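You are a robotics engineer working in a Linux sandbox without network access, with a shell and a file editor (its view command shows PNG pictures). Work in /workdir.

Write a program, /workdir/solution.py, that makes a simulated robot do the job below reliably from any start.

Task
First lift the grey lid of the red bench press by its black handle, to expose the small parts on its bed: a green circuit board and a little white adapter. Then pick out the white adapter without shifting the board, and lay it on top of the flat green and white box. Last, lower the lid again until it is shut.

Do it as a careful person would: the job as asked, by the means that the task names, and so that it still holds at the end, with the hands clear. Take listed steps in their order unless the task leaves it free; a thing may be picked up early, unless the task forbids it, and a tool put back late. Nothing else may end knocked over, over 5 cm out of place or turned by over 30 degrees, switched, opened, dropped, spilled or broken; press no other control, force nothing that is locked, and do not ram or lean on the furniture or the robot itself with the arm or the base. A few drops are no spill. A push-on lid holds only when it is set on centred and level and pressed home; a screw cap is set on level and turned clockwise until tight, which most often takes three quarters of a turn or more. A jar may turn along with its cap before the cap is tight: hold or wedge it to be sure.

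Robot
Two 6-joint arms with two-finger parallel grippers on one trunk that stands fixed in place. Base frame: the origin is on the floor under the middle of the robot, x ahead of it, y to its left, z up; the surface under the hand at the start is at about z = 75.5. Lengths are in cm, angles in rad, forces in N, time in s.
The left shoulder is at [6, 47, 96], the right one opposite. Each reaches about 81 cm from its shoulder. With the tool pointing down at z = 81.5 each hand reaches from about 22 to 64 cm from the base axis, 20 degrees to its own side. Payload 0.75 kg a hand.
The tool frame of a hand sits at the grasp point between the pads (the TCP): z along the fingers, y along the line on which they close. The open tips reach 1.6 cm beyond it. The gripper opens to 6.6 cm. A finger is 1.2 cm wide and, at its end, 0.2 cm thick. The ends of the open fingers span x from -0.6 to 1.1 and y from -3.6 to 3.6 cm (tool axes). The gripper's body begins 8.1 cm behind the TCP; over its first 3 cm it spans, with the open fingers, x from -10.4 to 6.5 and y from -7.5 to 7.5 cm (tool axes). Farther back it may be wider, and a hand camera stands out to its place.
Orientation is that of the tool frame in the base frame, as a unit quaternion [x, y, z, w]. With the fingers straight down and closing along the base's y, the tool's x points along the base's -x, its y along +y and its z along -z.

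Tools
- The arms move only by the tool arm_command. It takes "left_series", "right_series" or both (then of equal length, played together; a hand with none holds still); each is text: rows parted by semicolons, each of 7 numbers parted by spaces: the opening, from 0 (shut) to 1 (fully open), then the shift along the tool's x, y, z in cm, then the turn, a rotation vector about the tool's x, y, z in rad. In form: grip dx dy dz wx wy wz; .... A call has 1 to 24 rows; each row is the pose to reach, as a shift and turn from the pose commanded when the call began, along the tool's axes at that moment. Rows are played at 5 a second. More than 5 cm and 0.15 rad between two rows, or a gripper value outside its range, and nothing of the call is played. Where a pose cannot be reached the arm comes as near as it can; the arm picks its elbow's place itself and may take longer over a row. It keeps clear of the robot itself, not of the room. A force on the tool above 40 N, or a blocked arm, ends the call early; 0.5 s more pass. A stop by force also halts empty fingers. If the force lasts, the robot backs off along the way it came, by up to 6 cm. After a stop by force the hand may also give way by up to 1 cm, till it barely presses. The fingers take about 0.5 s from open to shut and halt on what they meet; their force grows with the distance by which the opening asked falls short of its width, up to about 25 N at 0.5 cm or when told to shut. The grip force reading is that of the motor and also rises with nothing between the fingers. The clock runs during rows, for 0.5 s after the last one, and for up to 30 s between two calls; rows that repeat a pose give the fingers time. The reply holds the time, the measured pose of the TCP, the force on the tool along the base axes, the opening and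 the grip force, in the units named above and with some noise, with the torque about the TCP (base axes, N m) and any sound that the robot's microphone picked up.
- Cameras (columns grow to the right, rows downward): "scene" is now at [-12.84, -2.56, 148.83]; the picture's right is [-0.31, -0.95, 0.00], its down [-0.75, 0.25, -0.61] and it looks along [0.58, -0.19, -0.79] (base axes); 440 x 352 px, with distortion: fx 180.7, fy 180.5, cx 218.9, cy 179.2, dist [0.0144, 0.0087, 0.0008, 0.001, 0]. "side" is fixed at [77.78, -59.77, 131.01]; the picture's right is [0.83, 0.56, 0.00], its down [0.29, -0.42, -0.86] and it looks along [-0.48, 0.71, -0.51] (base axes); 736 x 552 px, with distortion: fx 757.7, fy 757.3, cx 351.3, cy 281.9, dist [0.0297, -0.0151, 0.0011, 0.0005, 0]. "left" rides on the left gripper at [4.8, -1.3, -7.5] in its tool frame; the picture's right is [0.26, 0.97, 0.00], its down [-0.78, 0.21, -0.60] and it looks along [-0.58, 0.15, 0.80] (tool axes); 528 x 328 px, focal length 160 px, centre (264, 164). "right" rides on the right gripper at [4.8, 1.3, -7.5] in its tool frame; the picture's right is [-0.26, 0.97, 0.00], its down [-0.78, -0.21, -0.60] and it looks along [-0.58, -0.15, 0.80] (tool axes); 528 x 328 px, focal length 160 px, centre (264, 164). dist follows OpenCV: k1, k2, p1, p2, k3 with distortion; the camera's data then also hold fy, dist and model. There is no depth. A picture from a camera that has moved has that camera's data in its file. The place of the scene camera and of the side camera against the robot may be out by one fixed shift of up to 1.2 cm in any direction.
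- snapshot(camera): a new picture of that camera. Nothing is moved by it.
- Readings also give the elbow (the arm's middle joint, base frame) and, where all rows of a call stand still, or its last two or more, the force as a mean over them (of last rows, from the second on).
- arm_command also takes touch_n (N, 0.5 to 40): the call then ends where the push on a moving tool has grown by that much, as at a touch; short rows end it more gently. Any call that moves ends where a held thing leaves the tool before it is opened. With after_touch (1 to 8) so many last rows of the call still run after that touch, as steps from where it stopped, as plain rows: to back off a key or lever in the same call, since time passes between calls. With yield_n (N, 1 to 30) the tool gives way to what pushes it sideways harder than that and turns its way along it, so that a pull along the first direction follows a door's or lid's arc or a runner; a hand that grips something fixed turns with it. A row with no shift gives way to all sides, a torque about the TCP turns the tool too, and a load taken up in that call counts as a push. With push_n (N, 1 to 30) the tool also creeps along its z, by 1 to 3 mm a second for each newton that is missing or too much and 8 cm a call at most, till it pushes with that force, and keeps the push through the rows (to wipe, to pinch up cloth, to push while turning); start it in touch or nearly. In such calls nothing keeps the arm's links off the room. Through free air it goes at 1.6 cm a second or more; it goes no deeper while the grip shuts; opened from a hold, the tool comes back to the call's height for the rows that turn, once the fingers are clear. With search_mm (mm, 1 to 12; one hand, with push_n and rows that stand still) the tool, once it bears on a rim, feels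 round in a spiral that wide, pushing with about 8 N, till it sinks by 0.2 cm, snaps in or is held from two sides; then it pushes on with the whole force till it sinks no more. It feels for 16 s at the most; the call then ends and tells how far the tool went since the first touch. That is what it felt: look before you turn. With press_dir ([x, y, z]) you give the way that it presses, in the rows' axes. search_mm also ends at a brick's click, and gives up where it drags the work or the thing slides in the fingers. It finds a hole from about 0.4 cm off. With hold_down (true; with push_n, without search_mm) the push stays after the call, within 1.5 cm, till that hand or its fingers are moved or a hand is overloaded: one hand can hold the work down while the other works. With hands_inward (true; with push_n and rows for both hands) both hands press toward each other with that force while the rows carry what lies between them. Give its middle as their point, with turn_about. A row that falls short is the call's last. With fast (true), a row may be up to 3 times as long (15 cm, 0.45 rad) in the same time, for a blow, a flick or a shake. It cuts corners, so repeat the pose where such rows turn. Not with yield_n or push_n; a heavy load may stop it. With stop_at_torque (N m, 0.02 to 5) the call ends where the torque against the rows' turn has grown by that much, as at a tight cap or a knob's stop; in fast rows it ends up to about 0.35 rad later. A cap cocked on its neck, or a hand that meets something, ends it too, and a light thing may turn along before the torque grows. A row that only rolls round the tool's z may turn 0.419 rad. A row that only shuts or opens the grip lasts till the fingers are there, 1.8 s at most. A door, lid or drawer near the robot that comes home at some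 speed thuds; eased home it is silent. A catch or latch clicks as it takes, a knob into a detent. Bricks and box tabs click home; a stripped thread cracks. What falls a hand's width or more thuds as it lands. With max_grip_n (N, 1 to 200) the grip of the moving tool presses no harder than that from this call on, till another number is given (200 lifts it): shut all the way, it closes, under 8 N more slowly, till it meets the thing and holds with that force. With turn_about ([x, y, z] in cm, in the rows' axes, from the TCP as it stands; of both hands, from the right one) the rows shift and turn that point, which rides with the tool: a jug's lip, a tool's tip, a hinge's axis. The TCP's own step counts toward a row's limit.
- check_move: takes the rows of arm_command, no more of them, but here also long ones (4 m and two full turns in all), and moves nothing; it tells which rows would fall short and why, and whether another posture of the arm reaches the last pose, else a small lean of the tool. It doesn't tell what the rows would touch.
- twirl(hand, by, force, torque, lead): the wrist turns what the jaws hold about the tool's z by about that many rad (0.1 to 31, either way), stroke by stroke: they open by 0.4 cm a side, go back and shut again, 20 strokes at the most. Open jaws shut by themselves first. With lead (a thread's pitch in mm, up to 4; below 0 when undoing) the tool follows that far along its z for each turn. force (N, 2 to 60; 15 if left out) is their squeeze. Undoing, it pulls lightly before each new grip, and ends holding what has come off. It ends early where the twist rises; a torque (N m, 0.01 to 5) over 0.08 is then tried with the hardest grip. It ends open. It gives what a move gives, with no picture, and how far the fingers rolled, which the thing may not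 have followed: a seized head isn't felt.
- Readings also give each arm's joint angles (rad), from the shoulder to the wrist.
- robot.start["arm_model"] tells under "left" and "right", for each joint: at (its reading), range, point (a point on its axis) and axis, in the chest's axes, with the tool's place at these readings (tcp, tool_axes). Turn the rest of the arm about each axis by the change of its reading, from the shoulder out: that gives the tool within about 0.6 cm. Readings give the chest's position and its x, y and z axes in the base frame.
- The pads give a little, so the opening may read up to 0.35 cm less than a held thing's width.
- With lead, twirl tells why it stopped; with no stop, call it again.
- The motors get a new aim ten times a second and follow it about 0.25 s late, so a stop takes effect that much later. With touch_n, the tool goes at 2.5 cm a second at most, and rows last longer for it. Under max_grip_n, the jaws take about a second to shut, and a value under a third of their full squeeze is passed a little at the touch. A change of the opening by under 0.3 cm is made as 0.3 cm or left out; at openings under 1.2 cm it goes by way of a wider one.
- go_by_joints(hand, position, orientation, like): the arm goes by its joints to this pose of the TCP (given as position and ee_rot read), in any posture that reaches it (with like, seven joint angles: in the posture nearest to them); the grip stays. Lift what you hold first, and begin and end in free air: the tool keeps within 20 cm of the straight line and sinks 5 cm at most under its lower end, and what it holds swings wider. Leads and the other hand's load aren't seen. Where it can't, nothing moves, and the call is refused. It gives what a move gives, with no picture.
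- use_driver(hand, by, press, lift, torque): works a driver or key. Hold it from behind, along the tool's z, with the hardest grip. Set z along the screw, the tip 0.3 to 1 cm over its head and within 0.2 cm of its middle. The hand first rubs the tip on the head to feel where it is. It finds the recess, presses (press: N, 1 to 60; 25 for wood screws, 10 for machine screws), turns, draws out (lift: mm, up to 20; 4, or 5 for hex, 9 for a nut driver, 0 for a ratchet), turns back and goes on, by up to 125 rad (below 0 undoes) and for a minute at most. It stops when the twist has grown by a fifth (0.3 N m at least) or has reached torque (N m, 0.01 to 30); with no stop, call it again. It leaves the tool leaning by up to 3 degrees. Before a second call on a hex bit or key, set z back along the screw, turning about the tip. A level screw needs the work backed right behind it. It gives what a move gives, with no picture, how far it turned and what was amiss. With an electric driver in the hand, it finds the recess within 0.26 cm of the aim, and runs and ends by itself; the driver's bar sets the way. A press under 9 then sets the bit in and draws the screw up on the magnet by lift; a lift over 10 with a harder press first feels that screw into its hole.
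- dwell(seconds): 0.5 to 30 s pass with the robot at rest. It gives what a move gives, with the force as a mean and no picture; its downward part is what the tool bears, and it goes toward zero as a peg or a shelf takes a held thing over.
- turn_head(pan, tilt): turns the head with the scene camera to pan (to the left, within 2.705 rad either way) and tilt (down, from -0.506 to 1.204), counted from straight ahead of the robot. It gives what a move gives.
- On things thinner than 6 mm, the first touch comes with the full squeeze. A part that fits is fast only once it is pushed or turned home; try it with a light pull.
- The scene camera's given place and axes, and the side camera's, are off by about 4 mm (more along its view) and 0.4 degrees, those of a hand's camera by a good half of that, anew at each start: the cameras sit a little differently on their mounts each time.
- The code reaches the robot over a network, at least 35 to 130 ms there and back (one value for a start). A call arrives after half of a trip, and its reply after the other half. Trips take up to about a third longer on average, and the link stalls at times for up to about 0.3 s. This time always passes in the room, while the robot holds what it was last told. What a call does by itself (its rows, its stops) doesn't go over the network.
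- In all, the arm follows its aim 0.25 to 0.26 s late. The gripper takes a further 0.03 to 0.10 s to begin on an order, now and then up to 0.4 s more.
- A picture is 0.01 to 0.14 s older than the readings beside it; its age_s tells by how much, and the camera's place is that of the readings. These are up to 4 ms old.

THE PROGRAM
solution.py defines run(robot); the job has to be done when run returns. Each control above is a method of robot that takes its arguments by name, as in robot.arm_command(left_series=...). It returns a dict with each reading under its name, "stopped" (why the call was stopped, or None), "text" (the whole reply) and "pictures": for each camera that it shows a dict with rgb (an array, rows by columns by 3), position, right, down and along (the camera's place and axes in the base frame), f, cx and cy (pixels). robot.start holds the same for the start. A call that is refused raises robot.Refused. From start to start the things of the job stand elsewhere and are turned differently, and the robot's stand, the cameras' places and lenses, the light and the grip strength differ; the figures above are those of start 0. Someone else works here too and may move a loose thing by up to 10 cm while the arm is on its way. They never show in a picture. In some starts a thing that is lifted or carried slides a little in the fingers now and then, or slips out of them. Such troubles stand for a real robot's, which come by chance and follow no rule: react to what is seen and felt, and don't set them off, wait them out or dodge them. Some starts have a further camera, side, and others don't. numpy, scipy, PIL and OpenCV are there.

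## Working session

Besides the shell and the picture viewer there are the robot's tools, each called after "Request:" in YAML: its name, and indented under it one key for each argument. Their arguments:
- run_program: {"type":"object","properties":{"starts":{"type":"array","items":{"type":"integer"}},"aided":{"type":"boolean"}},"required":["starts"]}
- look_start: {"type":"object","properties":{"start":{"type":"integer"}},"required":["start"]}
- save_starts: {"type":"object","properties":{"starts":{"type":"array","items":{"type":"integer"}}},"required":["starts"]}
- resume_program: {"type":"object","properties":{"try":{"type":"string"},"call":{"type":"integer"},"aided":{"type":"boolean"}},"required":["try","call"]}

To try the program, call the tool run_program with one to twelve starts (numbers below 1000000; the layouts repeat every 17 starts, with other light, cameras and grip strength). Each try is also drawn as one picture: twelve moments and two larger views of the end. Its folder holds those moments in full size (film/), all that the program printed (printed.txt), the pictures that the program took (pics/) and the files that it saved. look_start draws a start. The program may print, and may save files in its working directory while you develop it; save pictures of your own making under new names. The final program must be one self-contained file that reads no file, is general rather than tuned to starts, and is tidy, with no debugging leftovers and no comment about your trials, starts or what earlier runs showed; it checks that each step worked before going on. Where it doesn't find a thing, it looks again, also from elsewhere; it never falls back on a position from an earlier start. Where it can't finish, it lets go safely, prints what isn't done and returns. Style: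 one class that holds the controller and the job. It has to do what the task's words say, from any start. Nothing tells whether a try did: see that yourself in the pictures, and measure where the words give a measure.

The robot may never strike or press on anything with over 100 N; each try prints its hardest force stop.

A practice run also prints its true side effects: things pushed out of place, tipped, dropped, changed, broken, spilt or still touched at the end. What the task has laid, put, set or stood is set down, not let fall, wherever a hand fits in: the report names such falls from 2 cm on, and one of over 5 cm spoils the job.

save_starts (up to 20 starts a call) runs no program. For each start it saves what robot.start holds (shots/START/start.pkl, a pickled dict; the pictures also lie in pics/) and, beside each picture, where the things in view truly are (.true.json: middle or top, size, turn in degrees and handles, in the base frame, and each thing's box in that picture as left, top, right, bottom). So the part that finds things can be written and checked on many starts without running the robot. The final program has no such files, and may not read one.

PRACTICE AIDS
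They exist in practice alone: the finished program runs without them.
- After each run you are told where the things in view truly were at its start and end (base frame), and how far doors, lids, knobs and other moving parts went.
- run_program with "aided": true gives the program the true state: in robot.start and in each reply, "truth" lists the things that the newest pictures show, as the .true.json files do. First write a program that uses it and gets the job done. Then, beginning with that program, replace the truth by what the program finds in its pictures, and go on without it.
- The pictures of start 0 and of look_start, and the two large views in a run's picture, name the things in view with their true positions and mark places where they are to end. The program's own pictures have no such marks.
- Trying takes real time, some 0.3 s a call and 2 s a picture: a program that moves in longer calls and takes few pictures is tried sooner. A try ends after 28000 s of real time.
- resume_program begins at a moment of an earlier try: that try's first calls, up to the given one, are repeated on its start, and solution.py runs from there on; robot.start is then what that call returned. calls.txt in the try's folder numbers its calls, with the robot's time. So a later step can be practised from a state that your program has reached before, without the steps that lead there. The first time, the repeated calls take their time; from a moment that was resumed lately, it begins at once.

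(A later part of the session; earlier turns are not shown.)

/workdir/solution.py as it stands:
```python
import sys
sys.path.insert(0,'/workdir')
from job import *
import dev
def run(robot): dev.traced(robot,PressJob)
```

```bash
cd /workdir && ls && wc -l job.py dev.py solution.py && grep -n "def \|^class " job.py
```

```text
__pycache__
a.py
an1.py
an2.py
an3.py
an4.py
an5.py
an6.py
an7.py
ba.pkl
ba.py
ba2.py
cam.py
dev.py
jd.py
job.py
job_v1.py
lv.py
mont.py
ov.py
pics
runs
shots
show_truth.py
sol_trace.py
solution.py
start0
t1.py
t2.py
t3.py
ta.py
tb.py
v
views.pkl
vis.py
xlib.py
 1066 job.py
   62 dev.py
    5 solution.py
 1133 total
19:def unit(v):
23:def turn(vector):
27:def turn_of(matrix):
31:def chain(a, b):
35:def inverse(a):
39:def shifted(pose, by):
43:def offset(pose, origin):
47:class Unfinished(Exception):
51:class PressJob:
92:    def __init__(self, robot):
102:    def make_arm(self, hand):
119:    def forward(self, q):
130:    def solve(self, pose, q):
142:    def joints_for(self, pose, q=None):
152:    def true_pose(self, q=None):
158:    def error_sources(self, q):
170:    def error_covariance(a, b):
177:    def reading_error(self, q):
187:    def add_fix(self, view, tool, covariance):
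197:    def lag(self, q, heading):
204:    def lever(self, q):
207:    def lead(self, aim):
217:    def between(self, start, end, pace):
227:    def play(self, aims, pace=4.0, hold=0, **options):
251:    def read(self, reply):
257:    def move(self, *poses, pace=4.0, **options):
280:    def travel(self, *poses, pace=4.0):
288:    def settle(self, pose, within=0.15, tries=4):
305:    def set_fingers(self, opening, hold=3, **options):
312:    def camera_pose(picture):
316:    def make_view(self, picture):
322:    def scene_view(self):
325:    def hand_view(self):
341:    def project(view, points, camera=None):
353:    def sample(image, pixels, smooth=cv2.INTER_LINEAR):
357:    def in_sight(self, view, pixels, margin=3):
365:    def edge_normals(self, view, points, tangents, camera):
370:    def find_edges(self, view, edges, reach):
386:    def fit_edges(self, view, expect, guess, prior, reaches):
408:    def calibrate_eye(self, view):
418:        def expect(x):
430:    def cast(self, origin, rays, lid):
457:    def box_edges(low, high):
462:    def dots(lines, spacing):
470:    def press_edges(self, view, camera, lid):
494:    def fit_press(self, view, lid, spread):
500:        def camera(x):
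503:        def expect(x):
519:    def see_press(self, view, *lids, spread=0.03):
531:    def look(self, *lids, spread=0.03):
534:    def promising_guesses(self, view, expect, prior, count=4):
548:        def scores(draws):
562:    def press_candidates(self, view):
570:        def match(middle, yaw, shifts):
583:        def square(half, step):
597:    def top_view(self, view, middle, half, step):
608:    def best_rectangle(points, inside, around, size, rim):
615:        def mean_over(evidence, offsets, extent):
630:    def see_box(self, view, middle, half):
646:    def see_adapter(self, view, middle, half):
676:    def tool_pose(point, along, closing, at):
682:    def lookout(self, lean):
686:    def handle_pose(self, lid, lean, depth):
693:    def bar_in_hand(self):
701:    def strip_pose(self, lid, lean, depth=0.3):
708:    def arc(start, end):
711:    def ease(self, poses):
721:    def choose(self, options, poses_of, enough=0.05):
732:    def pinch_pose(self, foot, heading, lean):
739:    def raised(pose, by):
743:    def backed(pose, by):
746:    def has_room(self, pose):
756:    def bearing(self, point):
763:    def park(self):
766:    def get_ready(self):
780:    def survey(self, *lids):
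795:    def places_of_press(self):
806:    def reach_in(self, pose, opening):
822:    def let_go(self, opening):
827:    def open_lid(self):
838:    def lift_handle(self):
846:        def room(lean):
849:        def grip(lid, depth):
880:    def swing_by_strip(self, goal):
898:    def shut_lid(self):
908:    def holds_adapter(self):
911:    def overlook(self, point, distance):
913:        def pose(option):
921:    def find_adapter(self):
938:    def pick_adapter(self):
942:        def heading(near):
945:        def pose():
985:    def lower_to_touch(self, pose):
996:    def find_box(self):
1004:    def carry_to_box(self, lean):
1020:    def glide(self, goal):
1035:    def move_adapter(self):
1052:    def run(self):
1065:def run(robot):
```

```bash
cd /workdir && sed -n 1,420p job.py
```

```text
"""Open the bench press, lay the white adapter on the green and white box, and shut the press.

Lengths are in cm and angles in rad. A pose is a pair (position, axes as columns). The press frame has
its origin in the middle of the hinge, x towards the back of the press, y along the hinge and z up.

The arm's readings are off by several degrees, so the press serves as a gauge: its edges are fitted in
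the hand camera's pictures, and these fits teach the program where the hand truly is.
"""
from types import SimpleNamespace

import cv2
import numpy as np
from scipy.spatial.transform import Rotation

X, Y, Z = np.eye(3)
DEG = np.pi / 180


def unit(v):
    return v / np.linalg.norm(v, axis=-1, keepdims=True)


def turn(vector):
    return cv2.Rodrigues(np.asarray(vector, float))[0]


def turn_of(matrix):
    return Rotation.from_matrix(matrix).as_rotvec()


def chain(a, b):
    return a[0] + a[1] @ b[0], a[1] @ b[1]


def inverse(a):
    return -a[0] @ a[1], a[1].T


def shifted(pose, by):
    return pose[0] + by[:3], turn(by[3:6]) @ pose[1]


def offset(pose, origin):
    return np.r_[pose[0] - origin[0], turn_of(pose[1] @ origin[1].T)]


class Unfinished(Exception):
    """The job cannot go on."""


class PressJob:
    # The press, as boxes (low corner, high corner, material) and the middle line of its bow handle.
    WOOD, RED, DARK, GREY, BLACK, SHADED = range(6)
    COLOURS = np.array([(150, 120, 85), (135, 55, 50), (45, 45, 48), (150, 150, 152), (25, 25, 25), (80, 78, 72)], float)
    DESK_Z, BED_Z = -3.7, -1.76
    BASE_PARTS = [((-10.21, -10, -2.94), (0.68, 10, -1.93), RED),
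                  ((-9.67, -9.05, -1.93), (-1.0, 9.05, BED_Z), DARK),
                  ((-0.69, 9.06, -1.93), (0.81, 9.9, 0.57), RED),
                  ((-0.69, -9.9, -1.93), (0.81, -9.06, 0.57), RED),
                  ((-11.48, -9.6, -3.65), (-10.21, -4.55, -2.03), DARK)]
    LID_PARTS = [((-2.3, -8.71, -0.46), (0.44, 8.71, 0.49), GREY),
                 ((-9.54, -4.7, -0.46), (-2.3, 4.7, 0.49), GREY),
                 ((-9.54, 6.34, -0.46), (-2.3, 8.71, 0.49), GREY),
                 ((-9.54, -8.71, -0.46), (-2.3, -6.34, 0.49), GREY),
                 ((-8.08, -4.7, -1.04), (-2.58, 4.7, -0.46), DARK),
                 ((-8.08, 6.34, -1.04), (-2.58, 7.52, -0.46), DARK),
                 ((-8.08, -7.52, -1.04), (-2.58, -6.34, -0.46), DARK)]
    BAR, BAR_RADIUS = np.array([-8.27, 0, 3.73]), 0.48
    BOW = np.array([(-8.27, s * y, z) for s in (1, -1)
                    for y, z in [(4.01, 0.49), (4.01, 2.6), (3.86, 3.16), (3.45, 3.58), (2.88, 3.73)][::s]])
    STRIP, STRIP_WIDTH = np.array([-8.1, 7.52, -0.05]), 2.4
    SHUT, UPRIGHT, OPEN = -0.03, 1.55, 1.92

    # The loose things (length, width, height), the desk's height and the front edge of the robot's deck.
    ADAPTER, BOX = np.array([2.5, 1.0, 0.6]), np.array([11, 7.5, 1.8])
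    DESK, DECK_X, DECK_Z = 75.5, 18.0, 84.0
    CARRY_HEIGHT = DESK + 3.8

    # The fingers in the tool frame, y counted outwards from the pad: a hull, and the outlines of the tips.
    FINGER = np.array([(0.9, 0, 1.7), (-0.5, 0, 1.7), (0.9, 0.4, 1.7), (-2.2, 0, -6.2), (2.9, 0.3, -5),
                       (2.9, 2.6, -5), (1.5, 1.6, -2.5), (2.7, 2.6, -6.6), (-2.2, 2.6, -6.2), (2.7, 0.3, -6.6)])
    TIP_OUTLINES = np.array([[(1.3, 0.7, -0.4), (0.8, 0.1, 1.66), (-0.13, 0, 1.46), (-1.08, 0, -3)],
                             [(1.34, 0.7, -0.4), (0.85, 0, 1.65), (-0.19, 0, 1.64), (-0.56, 0, -3)]])
    TIP = np.array([0.3, 0, 1.55])
    BODY = np.array([(-10.4, -7.5, -40), (6.5, 7.5, -8.1)])
    FULL_GAP = 6.6

    JOINTS = [0, 1, 3, 4, 5, 6]
    SHOULDER, ELBOW, WRIST = 1, 2, 4
    JOINT_PLAY = np.array([0.002, 0.008, 0.007, 0.004, 0.004, 0.005])

    def __init__(self, robot):
        self.robot = robot
        self.random = np.random.default_rng(0)
        self.arms = {hand: self.make_arm(hand) for hand in ("left", "right")}
        self.arm = self.arms["right"]
        self.press = self.box = self.adapter = None
        self.lid = self.SHUT

    # ---------------------------------------------------------------- kinematics

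    def make_arm(self, hand):
        start = self.robot.start
        model = start["arm_model"][hand]
        chest = np.array(start["chest position"]), np.array(start["chest axes"]).T
        tool = np.array(model["tcp"]), Rotation.from_matrix(np.array(model["tool_axes"]).T).as_matrix()
        read = np.array(start[hand + "_position"]), Rotation.from_quat(start[hand + "_ee_rot"]).as_matrix()
        mount = chain(inverse(read), self.camera_pose(start["pictures"][hand]))
        rest = np.array(model["at"])[self.JOINTS]
        return SimpleNamespace(
            hand=hand, side=1 if hand == "right" else -1, rest=rest, tool=chain(chest, tool),
            limits=np.array(model["range"])[self.JOINTS].T,
            points=np.array(model["point"])[self.JOINTS] @ chest[1].T + chest[0],
            axes=unit(np.array(model["axis"])[self.JOINTS]) @ chest[1].T,
            q=rest.copy(), aim=rest.copy(), command=rest.copy(), peak=rest.copy(), heading=np.zeros(6),
            trim=np.zeros(6), sag=0.03, travel=0.0, mount=mount, eye=mount, fixes=[],
            opening=self.FULL_GAP, gap=start[hand + "_finger_gap"])

    def forward(self, q):
        """The tool's pose as it would be read at these joint angles, and its Jacobian."""
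        arm, link = self.arm, (np.zeros(3), np.eye(3))
        points, axes = np.empty((6, 3)), np.empty((6, 3))
        for i, (point, axis, angle) in enumerate(zip(arm.points, arm.axes, q - arm.rest)):
            points[i], axes[i] = link[0] + link[1] @ point, link[1] @ axis
            spin = turn(axis * angle)
            link = chain(link, (point - spin @ point, spin))
        pose = chain(link, arm.tool)
        return pose, np.hstack([np.cross(axes, pose[0] - points), axes]).T

    def solve(self, pose, q):
        """Joint angles near q at which the tool is read at this pose, or None."""
        weights = np.array([1, 1, 1, 20, 20, 20])
        for _ in range(40):
            reached, jacobian = self.forward(q)
            miss, jacobian = offset(pose, reached) * weights, jacobian * weights[:, None]
            if np.linalg.norm(miss) < 0.005:
                return q
            step = np.linalg.solve(jacobian.T @ jacobian + 0.1 * np.eye(6), jacobian.T @ miss)
            q = np.clip(q + step * min(1, 0.4 / np.abs(step).max()), *self.arm.limits)
        return None

    def joints_for(self, pose, q=None):
        """Joint angles that truly bring the tool to this pose, or None."""
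        q = self.arm.q if q is None else q
        for _ in range(2):
            error = self.reading_error(q)[0]
            q = self.solve(shifted(pose, -error), q)
            if q is None:
                return None
        return q

    def true_pose(self, q=None):
        q = self.arm.q if q is None else q
        return shifted(self.forward(q)[0], self.reading_error(q)[0])

    # ---------------------------------------------------------------- how far the readings are off

    def error_sources(self, q):
        """How each lasting source of error (joint zeros, tool, place of the press) moves the tool."""
        (position, axes), jacobian = self.forward(q)
        middle = position if self.press is None else self.press[0]
        place = np.zeros((6, 4))
        place[:3, :3] = 1.5 * np.eye(3)
        place[:, 3] = 0.05 * np.r_[np.cross(Z, position - middle), Z]
        tool = np.kron(np.diag([0.3, 0.01]), axes)
        return SimpleNamespace(q=q, travel=self.arm.travel, jacobian=jacobian,
                               lasting=np.hstack([jacobian * [0.01, 0.01, 0.015, 0.05, 0.05, 0.07], tool, place]))

    @staticmethod
    def error_covariance(a, b):
        nearness = np.exp(-0.5 * np.sum((a.q - b.q) ** 2) / 0.5 ** 2)
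        freshness = np.exp(-abs(a.travel - b.travel) / 0.5)
        slack = np.array([0.001, 0.002, 0.002, 0.006, 0.006, 0.004])
        return (a.lasting @ b.lasting.T + nearness * np.diag([0.15] * 3 + [0.006] * 3) ** 2
                + freshness * (a.jacobian * slack) @ (b.jacobian * slack).T)

    def reading_error(self, q):
        """Mean and covariance of the true tool pose's offset from the read one (Gaussian process)."""
        arm, here = self.arm, self.error_sources(q)
        covariance = self.error_covariance(here, here)
        if not arm.fixes:
            return np.zeros(6), covariance
        link = np.hstack([self.error_covariance(here, fix) for fix in arm.fixes])
        gain = link @ arm.precision
        return gain @ np.concatenate([fix.error for fix in arm.fixes]), covariance - gain @ link.T

    def add_fix(self, view, tool, covariance):
        arm, fix = self.arm, self.error_sources(view.q)
        fix.error = offset(tool, self.forward(view.q)[0])
        fix.noise = covariance + np.diag([0.04] * 3 + [0.003] * 3) ** 2
        arm.fixes.append(fix)
        arm.precision = np.linalg.inv(np.block([[self.error_covariance(a, b) + (a is b) * a.noise
                                                 for b in arm.fixes] for a in arm.fixes]))

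    # ---------------------------------------------------------------- moving

    def lag(self, q, heading):
        """How far each joint comes to rest from its command, after moving in this direction."""
        lag = -heading * self.JOINT_PLAY
        if heading[self.SHOULDER] < 0:
            lag[self.SHOULDER] = self.arm.sag * self.lever(q)
        return lag

    def lever(self, q):
        return np.linalg.norm((self.forward(q)[0][0] - self.arm.points[self.SHOULDER])[:2]) / 60

    def lead(self, aim):
        """The joint command that takes up the joints' friction on the way to this aim."""
        arm = self.arm
        moved = aim - arm.peak
        going = (moved * arm.heading > 0) | (np.abs(moved) > 0.003)
        arm.heading = np.where(going, np.sign(moved), arm.heading)
        arm.peak = np.where(going, aim, arm.peak)
        arm.aim = aim
        return aim - self.lag(aim, arm.heading)

    def between(self, start, end, pace):
        """Even steps in joint space, none of which moves the tool by much more than pace."""
        for count in range(1, 400):
            steps = [start + (end - start) * k / count for k in range(count + 1)]
            poses = [self.forward(q)[0] for q in steps]
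            moves = np.array([offset(a, b) for a, b in zip(poses, poses[1:])]).reshape(-1, 2, 3)
            if (np.linalg.norm(moves, axis=2).max(axis=0) <= (pace, min(0.14, pace / 15))).all():
                return steps[1:]
        raise Unfinished("the arm has no smooth way to its next pose")

    def play(self, aims, pace=4.0, hold=0, **options):
        """Send the arm through these joint angles. Returns why it was stopped, or None."""
        arm, rows = self.arm, []
        last = arm.command
        for goal in aims:
            for aim in self.between(arm.aim, goal, pace):
                command = self.lead(aim)
                rows += self.between(last, command, 4.8)
                last = command
        rows += [last] * hold
        for first in range(0, len(rows), 24):
            origin, text = inverse(self.forward(arm.command)[0]), []
            for q in rows[first:first + 24]:
                position, axes = chain(origin, self.forward(q)[0])
                text.append(" ".join(f"{n:.5f}" for n in (arm.opening / self.FULL_GAP, *position, *turn_of(axes))))
                arm.command = q
            reply = self.robot.arm_command(**{arm.hand + "_series": ";".join(text)}, **options)
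            self.read(reply)
            if reply["stopped"]:
                arm.aim, arm.peak, arm.command = arm.q.copy(), arm.q.copy(), arm.q.copy()
                arm.heading, arm.trim = np.zeros(6), np.zeros(6)
                return reply["stopped"]
        return None

    def read(self, reply):
        arm = self.arm
        q = np.array(reply[arm.hand + "_joint angles"])[self.JOINTS]
        arm.travel += np.abs(q - arm.q).max()
        arm.q, arm.gap = q, reply[arm.hand + "_finger_gap"]

    def move(self, *poses, pace=4.0, **options):
        """Move through true poses of the tool. Returns why the arm was stopped, or None.

        At far reach the joints' friction alone can trip the force limit, so such a stop is followed by
        a new and brisker attempt, as long as the arm gains ground.
        """
        arm, aims = self.arm, []
        q = arm.q
        for pose in poses:
            q = self.joints_for(pose, q)
            if q is None:
                raise Unfinished("a pose is out of the arm's reach")
            aims.append(q)
        arm.trim = arm.trim * np.exp(-np.abs(q - arm.q).max() / 0.3)
        for attempt in range(6):
            before = arm.q
            stopped = self.play([aim + arm.trim for aim in aims], pace, **options)
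            if not stopped or "force" not in stopped or attempt and np.abs(arm.q - before).max() < 0.015:
                break
            passed = np.argmin([np.abs(aim - arm.q).max() for aim in aims])
            aims, pace = aims[min(passed + 1, len(aims) - 1):], max(pace, 2.0)
        return stopped

    def travel(self, *poses, pace=4.0):
        """Move through free air, and learn from it how much the shoulder sags when it lifts."""
        arm, before = self.arm, self.arm.q
        stopped = self.move(*poses, pace=pace)
        if not stopped and arm.heading[self.SHOULDER] < 0 and arm.q[self.SHOULDER] < before[self.SHOULDER] - 0.015:
            arm.sag = np.clip((arm.q - arm.command)[self.SHOULDER] / self.lever(arm.q), 0.01, 0.08)
        return stopped

    def settle(self, pose, within=0.15, tries=4):
        """Correct the arm until its readings put the tool at this place. Returns the miss."""
        arm = self.arm
        for attempt in range(tries + 1):
            miss = offset(pose, self.true_pose())
            if np.linalg.norm(miss[:3]) < within or attempt == tries:
                return np.linalg.norm(miss[:3])
            weights = np.array([1, 1, 1, 4, 4, 4])
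            jacobian = self.forward(arm.q)[1] * weights[:, None]
            damping = np.full(6, 10.0)
            for _ in range(2):
                step = np.linalg.solve(jacobian.T @ jacobian + np.diag(damping), jacobian.T @ (miss * weights))
                if step[self.SHOULDER] * arm.heading[self.SHOULDER] < 0 and abs(step[self.SHOULDER]) < 0.01:
                    damping[self.SHOULDER] = 1e7
            arm.trim = arm.trim + step
            self.play([arm.aim + step], pace=2.0)

    def set_fingers(self, opening, hold=3, **options):
        self.arm.opening = opening
        return self.play([], hold=hold, **options)

    # ---------------------------------------------------------------- cameras

    @staticmethod
    def camera_pose(picture):
        axes = np.column_stack([picture["right"], picture["down"], picture["along"]])
        return np.array(picture["position"], float), Rotation.from_matrix(axes).as_matrix()

    def make_view(self, picture):
        image = picture["rgb"].astype(np.float32)
        return SimpleNamespace(image=image, pose=self.camera_pose(picture), hidden=np.zeros(image.shape[:2], bool),
                               focus=np.array([picture["f"], picture.get("fy", picture["f"])]),
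                               centre=np.array([picture["cx"], picture["cy"]]) - 0.5, dist=picture.get("dist"))

    def scene_view(self):
        return self.make_view(self.robot.snapshot(camera="scene")["pictures"]["scene"])

    def hand_view(self):
        """A picture of the hand's camera, with its true pose as far as known and the fingers masked."""
        arm = self.arm
        view = self.make_view(self.robot.snapshot(camera=arm.hand)["pictures"][arm.hand])
        q = self.solve(chain(view.pose, inverse(arm.mount)), arm.q)
        view.q = arm.q = arm.q if q is None else q
        view.pose = chain(self.true_pose(), arm.eye)
        hidden = view.hidden.astype(np.uint8)
        for side in (1, -1):
            corners = self.project(view, (self.FINGER + Y * arm.gap / 2) * (1, side, 1), arm.eye)
            cv2.fillConvexPoly(hidden, cv2.convexHull(np.clip(corners, -3000, 3000).astype(np.int32)), 1)
        hidden[-28:] = 1
        view.hidden = cv2.dilate(hidden, np.ones((5, 5), np.uint8)) > 0
        return view

    @staticmethod
    def project(view, points, camera=None):
        position, axes = view.pose if camera is None else camera
        local = (points - position) @ axes
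        xy = local[..., :2] / np.maximum(local[..., 2:], 0.05)
        if view.dist is not None:
            k1, k2, p1, p2, k3 = view.dist
            xy = np.clip(xy, -3, 3)
            r = (xy ** 2).sum(-1, keepdims=True)
            xy = xy * (1 + r * (k1 + r * (k2 + r * k3)) + 2 * (xy @ (p2, p1))[..., None]) + r * (p2, p1)
        return xy * view.focus + view.centre

    @staticmethod
    def sample(image, pixels, smooth=cv2.INTER_LINEAR):
        pixels = np.clip(pixels, -9, 9999).astype(np.float32)
        return cv2.remap(image, pixels[..., 0], pixels[..., 1], smooth)

    def in_sight(self, view, pixels, margin=3):
        height, width = view.hidden.shape
        inside = ((pixels > margin) & (pixels < (width - 1 - margin, height - 1 - margin))).all(-1)
        inside[inside] = ~view.hidden[pixels[inside][:, 1].astype(int), pixels[inside][:, 0].astype(int)]
        return inside

    # ---------------------------------------------------------------- fitting edges

    def edge_normals(self, view, points, tangents, camera):
        pixels = self.project(view, points, camera)
        along = unit(self.project(view, points + 0.02 * tangents, camera) - pixels + 1e-12)
        return pixels, along[:, ::-1] * (-1, 1)

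    def find_edges(self, view, edges, reach):
        """For each expected edge point: how far along its normal the picture has that edge, and a weight."""
        steps = np.arange(-reach - 1, reach + 1.01, 0.5)
        profile = 0
        for aside in (-1, 0, 1):
            pixels = edges.pixels + aside * edges.normals[:, ::-1] * (-1, 1)
            colours = self.sample(view.image, pixels[:, None] + steps[:, None] * edges.normals[:, None], cv2.INTER_CUBIC)
            profile = profile + (colours * edges.contrast[:, None]).sum(2) / 3
        slope = profile[:, 2:] - profile[:, :-2]
        before, here, after = slope[:, :-2], slope[:, 1:-1], slope[:, 2:]
        score = ((here >= before) & (here > after)) * np.sqrt(here.clip(0)) * np.exp(-0.5 * (steps[2:-2] / reach) ** 2)
        best = np.arange(len(score)), score.argmax(1)
        weights = (score[best] > 0) * np.clip((here[best] - 3) / 15, 0, 1)
        fraction = 0.25 * (before - after)[best] / np.minimum(before - 2 * here + after, -1e-6)[best]
        return np.where(weights > 0, steps[2:-2][best[1]] + fraction, 0), weights

    def fit_edges(self, view, expect, guess, prior, reaches):
        """Robust fit of model parameters with a zero-mean prior.

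        expect(x) gives the edges to be seen; their pixels_at(x) tells where they go with the parameters.
        """
        x, stiffness = np.array(guess, float), np.linalg.inv(prior)
        for reach in reaches:
            edges = expect(x)
            if len(edges.pixels) < 12:
                return None
            misses, weights = self.find_edges(view, edges, reach)
            jacobian = np.column_stack([((edges.pixels_at(x + 1e-4 * e) - edges.pixels) * edges.normals).sum(1) / 1e-4
                                        for e in np.eye(len(x))])
            step = np.zeros(len(x))
            for i in range(8):
                trust = weights / (1 + ((misses - jacobian @ step) / max(reach * 0.7 ** i, 0.6)) ** 2) ** 2 / 2
                information = jacobian.T @ (jacobian * trust[:, None])
                step = np.linalg.solve(information + stiffness, jacobian.T @ (trust * misses) - stiffness @ x)
            x = x + step
        matched = (np.abs(misses - jacobian @ step) < 0.8) & (weights > 0.2)
        return SimpleNamespace(x=x, information=information, quality=matched.mean(), matched=matched, edges=edges)

    def calibrate_eye(self, view):
        """Find how the camera sits on the hand from the outlines of the open fingertips."""
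        arm, points, tangents = self.arm, [], []
        for side, outline in zip((-arm.side, arm.side), self.TIP_OUTLINES):
            corners = (outline + Y * arm.gap / 2) * (1, side, 1)
            for a, b, count in zip(corners, corners[1:], (14, 6, 14)):
                points += list(np.linspace(0.85 * a + 0.15 * b, 0.15 * a + 0.85 * b, count))
                tangents += [unit(b - a) * side] * count
        points, tangents = np.array(points), np.array(tangents)

        def expect(x):
            pixels, normals = self.edge_normals(view, points, tangents, shifted(arm.mount, x))
            return SimpleNamespace(pixels=pixels, normals=normals, contrast=unit(np.ones_like(points)),
```

```bash
cd /workdir && sed -n 420,760p job.py
```

```text
            return SimpleNamespace(pixels=pixels, normals=normals, contrast=unit(np.ones_like(points)),
                                   pixels_at=lambda y: self.project(view, points, shifted(arm.mount, y)))

        fit = self.fit_edges(view, expect, np.zeros(6), np.diag([0.25] * 3 + [0.004] * 3) ** 2, (9, 6, 4, 2, 2))
        if fit.quality > 0.6:
            arm.eye = shifted(arm.mount, fit.x)
        return fit.quality > 0.6

    # ---------------------------------------------------------------- seeing the press

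    def cast(self, origin, rays, lid):
        """Distance to the press and its rough colour along rays given in its frame."""
        distance = np.full(len(rays), np.inf)
        material, upward = np.full(len(rays), self.WOOD), np.ones(len(rays))
        swing = turn(Y * lid)
        for parts, axes in ((self.BASE_PARTS, np.eye(3)), (self.LID_PARTS, swing)):
            start, local = origin @ axes, rays @ axes + 1e-12
            for low, high, kind in parts:
                to_low, to_high = (low - start) / local, (high - start) / local
                entries = np.minimum(to_low, to_high)
                entry, face = entries.max(1), entries.argmax(1)
                hit = (entry < np.maximum(to_low, to_high).min(1)) & (entry > 0) & (entry < distance)
                distance[hit], material[hit] = entry[hit], kind
                upward[hit] = -axes[2, face[hit]] * np.sign(local[hit, face[hit]])
                material[hit & (kind == self.GREY) & (face == 2) & (local[:, 2] > 0)] = self.SHADED
        bow = self.BOW @ swing.T - origin
        for a, b in zip(bow, bow[1:]):
            along = unit(b - a)
            cosine = rays @ along
            run = np.clip((cosine * (rays @ a) - along @ a) / (1 + 1e-9 - cosine ** 2), 0, np.linalg.norm(b - a))
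            nearest = a + run[:, None] * along
            depth = (nearest * rays).sum(1)
            hit = ((nearest ** 2).sum(1) - depth ** 2 < self.BAR_RADIUS ** 2) & (depth > 0) & (depth - 0.5 < distance)
            distance[hit], material[hit], upward[hit] = depth[hit] - self.BAR_RADIUS, self.BLACK, 1
        return distance, self.COLOURS[material] * (0.55 + 0.45 * upward[:, None])

    @staticmethod
    def box_edges(low, high):
        corners = [np.where(bits, high, low) for bits in np.ndindex(2, 2, 2)]
        return [(corners[i], corners[i | bit]) for bit in (1, 2, 4) for i in range(8) if not i & bit]

    @staticmethod
    def dots(lines, spacing):
        """Points along lines, their directions and the numbers of their lines."""
        starts, ends = np.array(lines).transpose(1, 0, 2)
        counts = np.maximum((np.linalg.norm(ends - starts, axis=1) / spacing).astype(int), 1)
        line = np.repeat(np.arange(len(lines)), counts)
        share = np.concatenate([(np.arange(n) + 0.5) / n for n in counts])[:, None]
        return starts[line] + share * (ends - starts)[line], unit(ends - starts)[line], line

    def press_edges(self, view, camera, lid):
        """The press's edge points that stand out for a camera whose pose is given in the press frame."""
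        swing = turn(Y * lid)
        fixed = [line for low, high, _ in self.BASE_PARTS for line in self.box_edges(low, high)]
        swinging = [line for low, high, _ in self.LID_PARTS for line in self.box_edges(low, high)]
        for a, b in zip(self.BOW, self.BOW[1:]):
            across = unit(np.cross(b - a, camera[0] @ swing - a)) * self.BAR_RADIUS
            swinging += [(a + across, b + across), (a - across, b - across)]
        points, tangents, line = self.dots(fixed + [(swing @ a, swing @ b) for a, b in swinging], 0.3)
        keep = self.in_sight(view, self.project(view, points, camera))
        points, tangents, on_lid = points[keep], tangents[keep], line[keep] >= len(fixed)
        pixels, normals = self.edge_normals(view, points, tangents, camera)
        sight = points - camera[0]
        aside = unit(np.cross(sight, tangents) + 1e-12)
        aside /= ((self.project(view, points + 0.02 * aside, camera) - pixels) * normals).sum(1, keepdims=True) / 0.02
        rays = unit(np.vstack([sight + pixel * aside for pixel in (-2.2, -0.15, 0.15, 2.2)]))
        distance, colours = self.cast(camera[0], rays, lid)
        distance, colours = distance.reshape(4, -1), colours.reshape(4, -1, 3)
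        steps = np.linalg.norm(np.diff(colours, axis=0), axis=2)
        keep = ((distance[1:3].min(0) > np.linalg.norm(sight, axis=1) - 0.7)
                & (steps[1] > 30) & (steps[0] < 10) & (steps[2] < 10))
        return SimpleNamespace(points=points[keep], on_lid=on_lid[keep], pixels=pixels[keep], normals=normals[keep],
                               contrast=unit((colours[2] - colours[1])[keep]))

    def fit_press(self, view, lid, spread):
        """Fit the hand's true pose and the lid's angle, which is about lid, to a hand view."""
        tool, to_press = self.true_pose(view.q), inverse(self.press)
        prior = np.diag([0.05] * 3 + [0.003] * 3 + [spread]) ** 2
        prior[:6, :6] += 2 * self.reading_error(view.q)[1]

        def camera(x):
            return chain(to_press, chain(shifted(tool, x), self.arm.eye))

        def expect(x):
            edges = self.press_edges(view, camera(x), lid + x[6])
            edges.pixels_at = lambda y: self.project(
                view, np.where(edges.on_lid[:, None], edges.points @ turn(Y * (x[6] - y[6])), edges.points), camera(y))
            return edges

        best = None
        for guess in self.promising_guesses(view, expect, prior):
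            fit = self.fit_edges(view, expect, guess, prior, (6, 4, 3, 2, 2))
            if fit and fit.matched.sum() > 50:
                fit.tool, fit.lid = shifted(tool, fit.x), lid + fit.x[6]
                fit.lid_seen = fit.matched[fit.edges.on_lid].sum() / max(fit.edges.on_lid.sum(), 30)
                fit.score = fit.quality + 0.3 * fit.lid_seen - 0.003 * fit.x @ np.linalg.solve(prior, fit.x)
                best = fit if best is None or fit.score > best.score else best
        return best

    def see_press(self, view, *lids, spread=0.03):
        """Learn the hand's true pose from a view, and which of these angles the lid is near. True if seen."""
        fits = [fit for fit in (self.fit_press(view, lid, spread) for lid in lids) if fit]
        fit = max(fits, key=lambda f: f.score, default=None)
        self.last_fit = fit
        if fit is None or fit.quality < (0.48 if self.arm.fixes else 0.6):
            return False
        covariance = np.linalg.inv(fit.information + np.diag(1 / np.array([3] * 3 + [0.2] * 3 + [spread]) ** 2))
        self.add_fix(view, fit.tool, covariance[:6, :6])
        self.lid, view.pose = fit.lid, chain(fit.tool, self.arm.eye)
        return True

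    def look(self, *lids, spread=0.03):
        return self.see_press(self.hand_view(), *(lids or [self.lid]), spread=spread)

    def promising_guesses(self, view, expect, prior, count=4):
        """Draw parameters from the prior and keep those that lay the edges on the picture's gradients."""
        edges, guesses = expect(np.zeros(len(prior))), [np.zeros(len(prior))]
        if len(edges.pixels) < 12:
            return guesses
        root, some = np.linalg.cholesky(prior), slice(None, None, 1 + len(edges.pixels) // 200)
        spread = np.median(np.sqrt(sum((edges.pixels_at(column) - edges.pixels) ** 2 for column in root.T).sum(1)))
        if spread < 3:
            return guesses
        smooth = cv2.GaussianBlur(view.image, (0, 0), 2.0)
        slopes = [cv2.Sobel(smooth, -1, dx, 1 - dx) / 8 for dx in (1, 0)]
        scale = ~view.hidden[..., None] / (np.sqrt((slopes[0] ** 2 + slopes[1] ** 2).sum(2, keepdims=True)) + 4)
        slopes = [(slope * scale).astype(np.float32) for slope in slopes]

        def scores(draws):
            pixels = np.array([edges.pixels_at(x)[some] for x in draws])
            across = sum(self.sample(slope, pixels) * edges.normals[some, i, None] for i, slope in enumerate(slopes))
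            return (across * edges.contrast[some]).sum(2).mean(1)

        draws = self.random.normal(size=(int(min(spread * 120, 3000)), len(prior))) @ root.T
        draws = draws[np.argsort(-scores(draws))[:20]]
        for width in (0.3, 0.15, 0.08):
            tries = draws[:, None] + self.random.normal(size=(len(draws), 40, len(prior))) @ root.T * width
            tries[:, 0] = draws
            marks = scores(tries.reshape(-1, len(prior))).reshape(len(draws), -1)
            draws = tries[np.arange(len(draws)), marks.argmax(1)][np.argsort(-marks.max(1))][:max(len(draws) // 2, count)]
        return guesses + list(draws)

    def press_candidates(self, view):
        """Poses of the press on the desk that match a scene view's colours, the best first."""
        features = np.dstack([view.image.mean(2), 2.5 * (view.image[..., 0] - view.image[..., 1]),
                              2.5 * (view.image[..., 1] - view.image[..., 2])])
        features = cv2.GaussianBlur(features, (0, 0), 0.5)
        grid = np.stack(np.meshgrid(np.arange(-11.5, 4, 0.8), np.arange(-10, 10.1, 0.8), [0.0]), -1).reshape(-1, 3)
        found = []

        def match(middle, yaw, shifts):
            axes = turn(Z * yaw)
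            origin = (view.pose[0] - middle) @ axes
            rays = unit(grid - origin)
            distance, colours = self.cast(origin, rays, self.lid)
            distance = np.minimum(distance, (self.DESK_Z - origin[2]) / rays[:, 2])
            model = np.column_stack([colours.mean(1), -2.5 * np.diff(colours, axis=1)])
            points = (origin + rays * distance[:, None]) @ axes.T + middle
            seen = self.sample(features, self.project(view, points + shifts[:, None]))
            model, seen = model - model.mean(0), seen - seen.mean(1, keepdims=True)
            score = (seen * model).sum((1, 2)) / np.sqrt((model ** 2).sum() * ((seen ** 2).sum((1, 2)) + 1e4))
            return score.max(), middle + shifts[score.argmax()], yaw

        def square(half, step):
            line = np.arange(-half, half + 0.01, step)
            return np.stack(np.meshgrid(line, line, [0.0]), -1).reshape(-1, 3)

        for x in (42, 56, 70):
            for y in range(-42, 43, 14):
                found.append(max((match(np.array([x, y, self.DESK - self.DESK_Z]), yaw, square(7, 1))
                                  for yaw in np.arange(-48, 49, 12) * DEG), key=lambda m: m[0]))
        found = [max((match(middle, yaw + twist, square(1.2, 0.3)) for twist in np.arange(-8, 9, 2) * DEG),
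                     key=lambda m: m[0]) for _, middle, yaw in sorted(found, key=lambda m: -m[0])[:4]]
        return [(middle, turn(Z * yaw)) for score, middle, yaw in sorted(found, key=lambda m: -m[0]) if score > 0.3]

    # ---------------------------------------------------------------- seeing the box and the adapter

    def top_view(self, view, middle, half, step):
        """A level square of points round a middle, their colours in a view, and which of them it shows."""
        line = np.arange(-half, half + step / 2, step)
        points = np.stack(np.meshgrid(line, line, [0.0]), -1)[:, :, 0] + middle
        pixels, (eye, axes) = self.project(view, points), view.pose
        at_deck = eye[0] + (points[..., 0] - eye[0]) * (eye[2] - self.DECK_Z) / (eye[2] - middle[2])
        seen = (self.in_sight(view, pixels) & ((points - eye) @ axes[:, 2] > 1)
                & (np.minimum(at_deck, points[..., 0]) > self.DECK_X + 0.5))
        return points, self.sample(view.image, pixels), seen

    @staticmethod
    def best_rectangle(points, inside, around, size, rim):
        """Score and pose of the rectangle whose inside stands out most from each of its four sides."""
        step = points[0, 1, 0] - points[0, 0, 0]
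        count = int((np.hypot(*size[:2]) / 2 + 1.5 * rim) / step) + 1
        grid = np.dstack(np.meshgrid(*[np.arange(-count, count + 1) * step] * 2))
        half, found = size[:2] / 2, []

        def mean_over(evidence, offsets, extent):
            kernel = np.clip((extent - np.abs(offsets)) / step + 0.5, 0, 1).prod(2)
            return cv2.filter2D(evidence.astype(np.float32), -1, kernel / kernel.sum(), borderType=cv2.BORDER_CONSTANT)

        yaws = np.arange(0, 180, 6) * DEG
        for yaw in yaws:
            local = grid @ turn(Z * yaw)[:2, :2]
            sides = np.array([mean_over(around, local - way * (half + rim), np.where(way, rim / 2, half))
                              for way in np.array([(1, 0), (-1, 0), (0, 1), (0, -1)])])
            found.append(mean_over(inside, local, half) - 0.7 * sides.max(0) - 0.3 * sides.mean(0))
        scores = np.reshape(found, (len(yaws), -1))
        best = scores.max(0).argmax()
        weights = (scores[:, best] - 0.7 * scores.max()).clip(0)
        return scores.max(), (points.reshape(-1, 3)[best], turn(Z * np.angle(weights @ np.exp(2j * yaws)) / 2))

    def see_box(self, view, middle, half):
        """Find the box's top near a middle: it is greener or whiter than the wood. True if seen."""
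        points, colours, seen = self.top_view(view, np.r_[middle[:2], self.DESK + self.BOX[2]], half, 0.3)
        bare = seen & (colours[..., 0] > 1.1 * colours[..., 2]) & (colours[..., 0] > np.maximum(colours[..., 1], 40))
        if bare.sum() < 200:
            return False
        ratio = np.log((colours + 3) / np.median(colours[bare], axis=0))
        likely = np.where(((points - self.press[0]) @ self.press[1])[..., 0] < -11, 1, 0.2)
        evidence = np.clip((ratio @ (-1, 1.4, 0) - 0.26) / 0.1, -1, 1)
        seen &= ratio[..., 1] > -0.6
        score, pose = self.best_rectangle(points, np.minimum(evidence, likely) * seen, np.where(seen, evidence, -0.7), self.BOX, 1.5)
        self.last_score = score
        if score > 1.1:
            self.box = pose
        return score > 1.1

    def see_adapter(self, view, middle, half):
        """Find the adapter near a middle, as a small white oblong, and what it lies on. True if seen."""
        points, colours, seen = self.top_view(view, middle + Z * self.ADAPTER[2] / 2, half, 0.1)
        local = (points - self.press[0]) @ self.press[1]
        over_press = (local[..., 0] > -11) & (np.abs(local[..., 1]) < 10)
        green = seen & over_press & (colours[..., 1] > 1.2 * colours[..., 0] + 5)
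        green = cv2.morphologyEx(green.astype(np.uint8), cv2.MORPH_OPEN, np.ones((3, 3)))
        board = cv2.morphologyEx(green, cv2.MORPH_CLOSE, np.ones((35, 35))) > 0
        seen &= (local[..., 0] < np.where(over_press, -1, -11)) & ~board
        if seen.sum() < 200:
            return False
        white = np.log(colours.min(2) + 10)
        white -= np.median(white[seen])
        score, (place, axes) = self.best_rectangle(points, white * seen, np.where(seen, white, 0.2), self.ADAPTER, 0.4)
        self.last_score = score
        if score < 0.35:
            return False
        eye, bed = view.pose[0], chain(self.press, (np.array([-4.7, 0, self.BED_Z]), np.eye(3)))
        for name, pose, size in (("press", bed, (11, 20)), ("box", self.box, self.BOX[:2]),
                                 ("desk", (Z * self.DESK, np.eye(3)), np.inf)):
            if pose is not None:
                foot = eye + (place - eye) * (eye[2] - pose[0][2] - self.ADAPTER[2] / 2) / (eye[2] - place[2])
                foot[2] = pose[0][2]
                if (2 * np.abs((foot - pose[0]) @ pose[1])[:2] < size).all():
                    self.adapter = SimpleNamespace(foot=foot, yaw=np.arctan2(axes[1, 0], axes[0, 0]), on=name)
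                    return True

    # ---------------------------------------------------------------- poses of the hand

    @staticmethod
    def tool_pose(point, along, closing, at):
        """The pose that lays the tool's point at on a point, the fingers pointing and closing as given."""
        closing = unit(closing - along * (along @ closing))
        axes = np.column_stack([np.cross(closing, along), closing, along])
        return point - axes @ at, axes

    def lookout(self, lean):
        along = turn(-Y * lean) @ -Z
        return chain(self.press, self.tool_pose(np.array([-5.0, 0, 0]), along, Y, np.array([2.3, 0, 17])))

    def handle_pose(self, lid, lean, depth):
        """Fingers across the handle's bar, their tips so deep beyond its middle."""
        side, forward, tilt = self.arm.side, turn(-Y * lean), min(0.3 + 0.5 * lean, 0.49)
        along = forward @ (0, side * np.sin(tilt), -np.cos(tilt))
        bar = turn(Y * lid) @ self.BAR - 1.2 * side * Y
        return chain(self.press, self.tool_pose(bar, along, -side * forward @ X, self.TIP - Z * depth))

    def bar_in_hand(self):
        """The lid's angle and the depth of the grip, if the bar lies between the fingers."""
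        position, axes = chain(inverse(self.press), self.true_pose())
        tip, along = (position + axes @ self.TIP) * (1, 0, 1), axes[:, 2] * (1, 0, 1)
        depth = np.roots([along @ along, -2 * tip @ along, tip @ tip - self.BAR @ self.BAR]).real.max()
        bar = tip - depth * along
        return np.arctan2(np.cross(self.BAR, bar)[1], self.BAR @ bar), depth

    def strip_pose(self, lid, lean, depth=0.3):
        """Fingers on both sides of the lid's outer strip, which can swivel between them."""
        lean += (50 * DEG - lean) * np.clip(1 - lid / (80 * DEG), 0, 1)
        strip = turn(Y * lid) @ (self.STRIP * (1, -self.arm.side, 1))
        return chain(self.press, self.tool_pose(strip, turn(-Y * lean) @ -Z, Y, self.TIP - Z * depth))

    @staticmethod
    def arc(start, end):
        return np.linspace(start, end, int(abs(end - start) / (7 * DEG)) + 2)[1:]

    def ease(self, poses):
        """How well the arm does at these poses: below 0 its elbow or wrist is nearly straight."""
        q, worst = self.arm.q, np.inf
        for pose in poses:
            q = self.joints_for(pose, q)
            if q is None:
                return -np.inf
            worst = min(worst, q[self.ELBOW] - 0.75, q[self.WRIST] - 0.28, np.min(np.abs(q - self.arm.limits)) - 0.1)
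        return worst

    def choose(self, options, poses_of, enough=0.05):
        """The first option whose poses the arm takes with ease, or else the easiest."""
        scores = []
        for option in options:
            scores.append(self.ease(poses_of(option)))
            if scores[-1] > enough:
                return option
        if max(scores) < -0.3:
            raise Unfinished("the arm does not reach that far")
        return options[int(np.argmax(scores))]

    def pinch_pose(self, foot, heading, lean):
        """Fingers on both sides of an adapter that lies here, their lowest corners just above its support."""
        axes = turn(Z * heading) @ turn(-Y * lean)
        tip = foot + turn(Z * heading) @ (0.2, 0, 0.08 + 0.5 * abs(np.sin(lean)))
        return self.tool_pose(tip, axes @ -Z, axes @ Y, self.TIP)

    @staticmethod
    def raised(pose, by):
        return pose[0] + Z * by, pose[1]

    @staticmethod
    def backed(pose, by):
        return pose[0] - pose[1][:, 2] * by, pose[1]

    def has_room(self, pose):
        """Whether the gripper's body keeps a centimetre off the lid and the robot's deck."""
        low, high = self.BODY + [[-1], [1]]
        rim = self.dots([((-9.54, -8.7, z), (-9.54, 8.7, z)) for z in (-0.53, 3.64)], 1)[0] @ turn(Y * self.lid).T
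        position, axes = chain(inverse(self.press), pose)
        local = (rim - position) @ axes
        corners = np.array([(x, y, high[2]) for x in (low[0], high[0]) for y in (low[1], high[1])]) @ pose[1].T + pose[0]
        return not (((local > low) & (local < high)).all(1).any()
                    or ((corners[:, 0] < self.DECK_X) & (corners[:, 2] < self.DECK_Z)).any())

    def bearing(self, point):
        """The direction in which a point lies from the shoulder."""
        x, y, _ = point - self.arm.points[self.SHOULDER]
        return np.arctan2(y, x)
```

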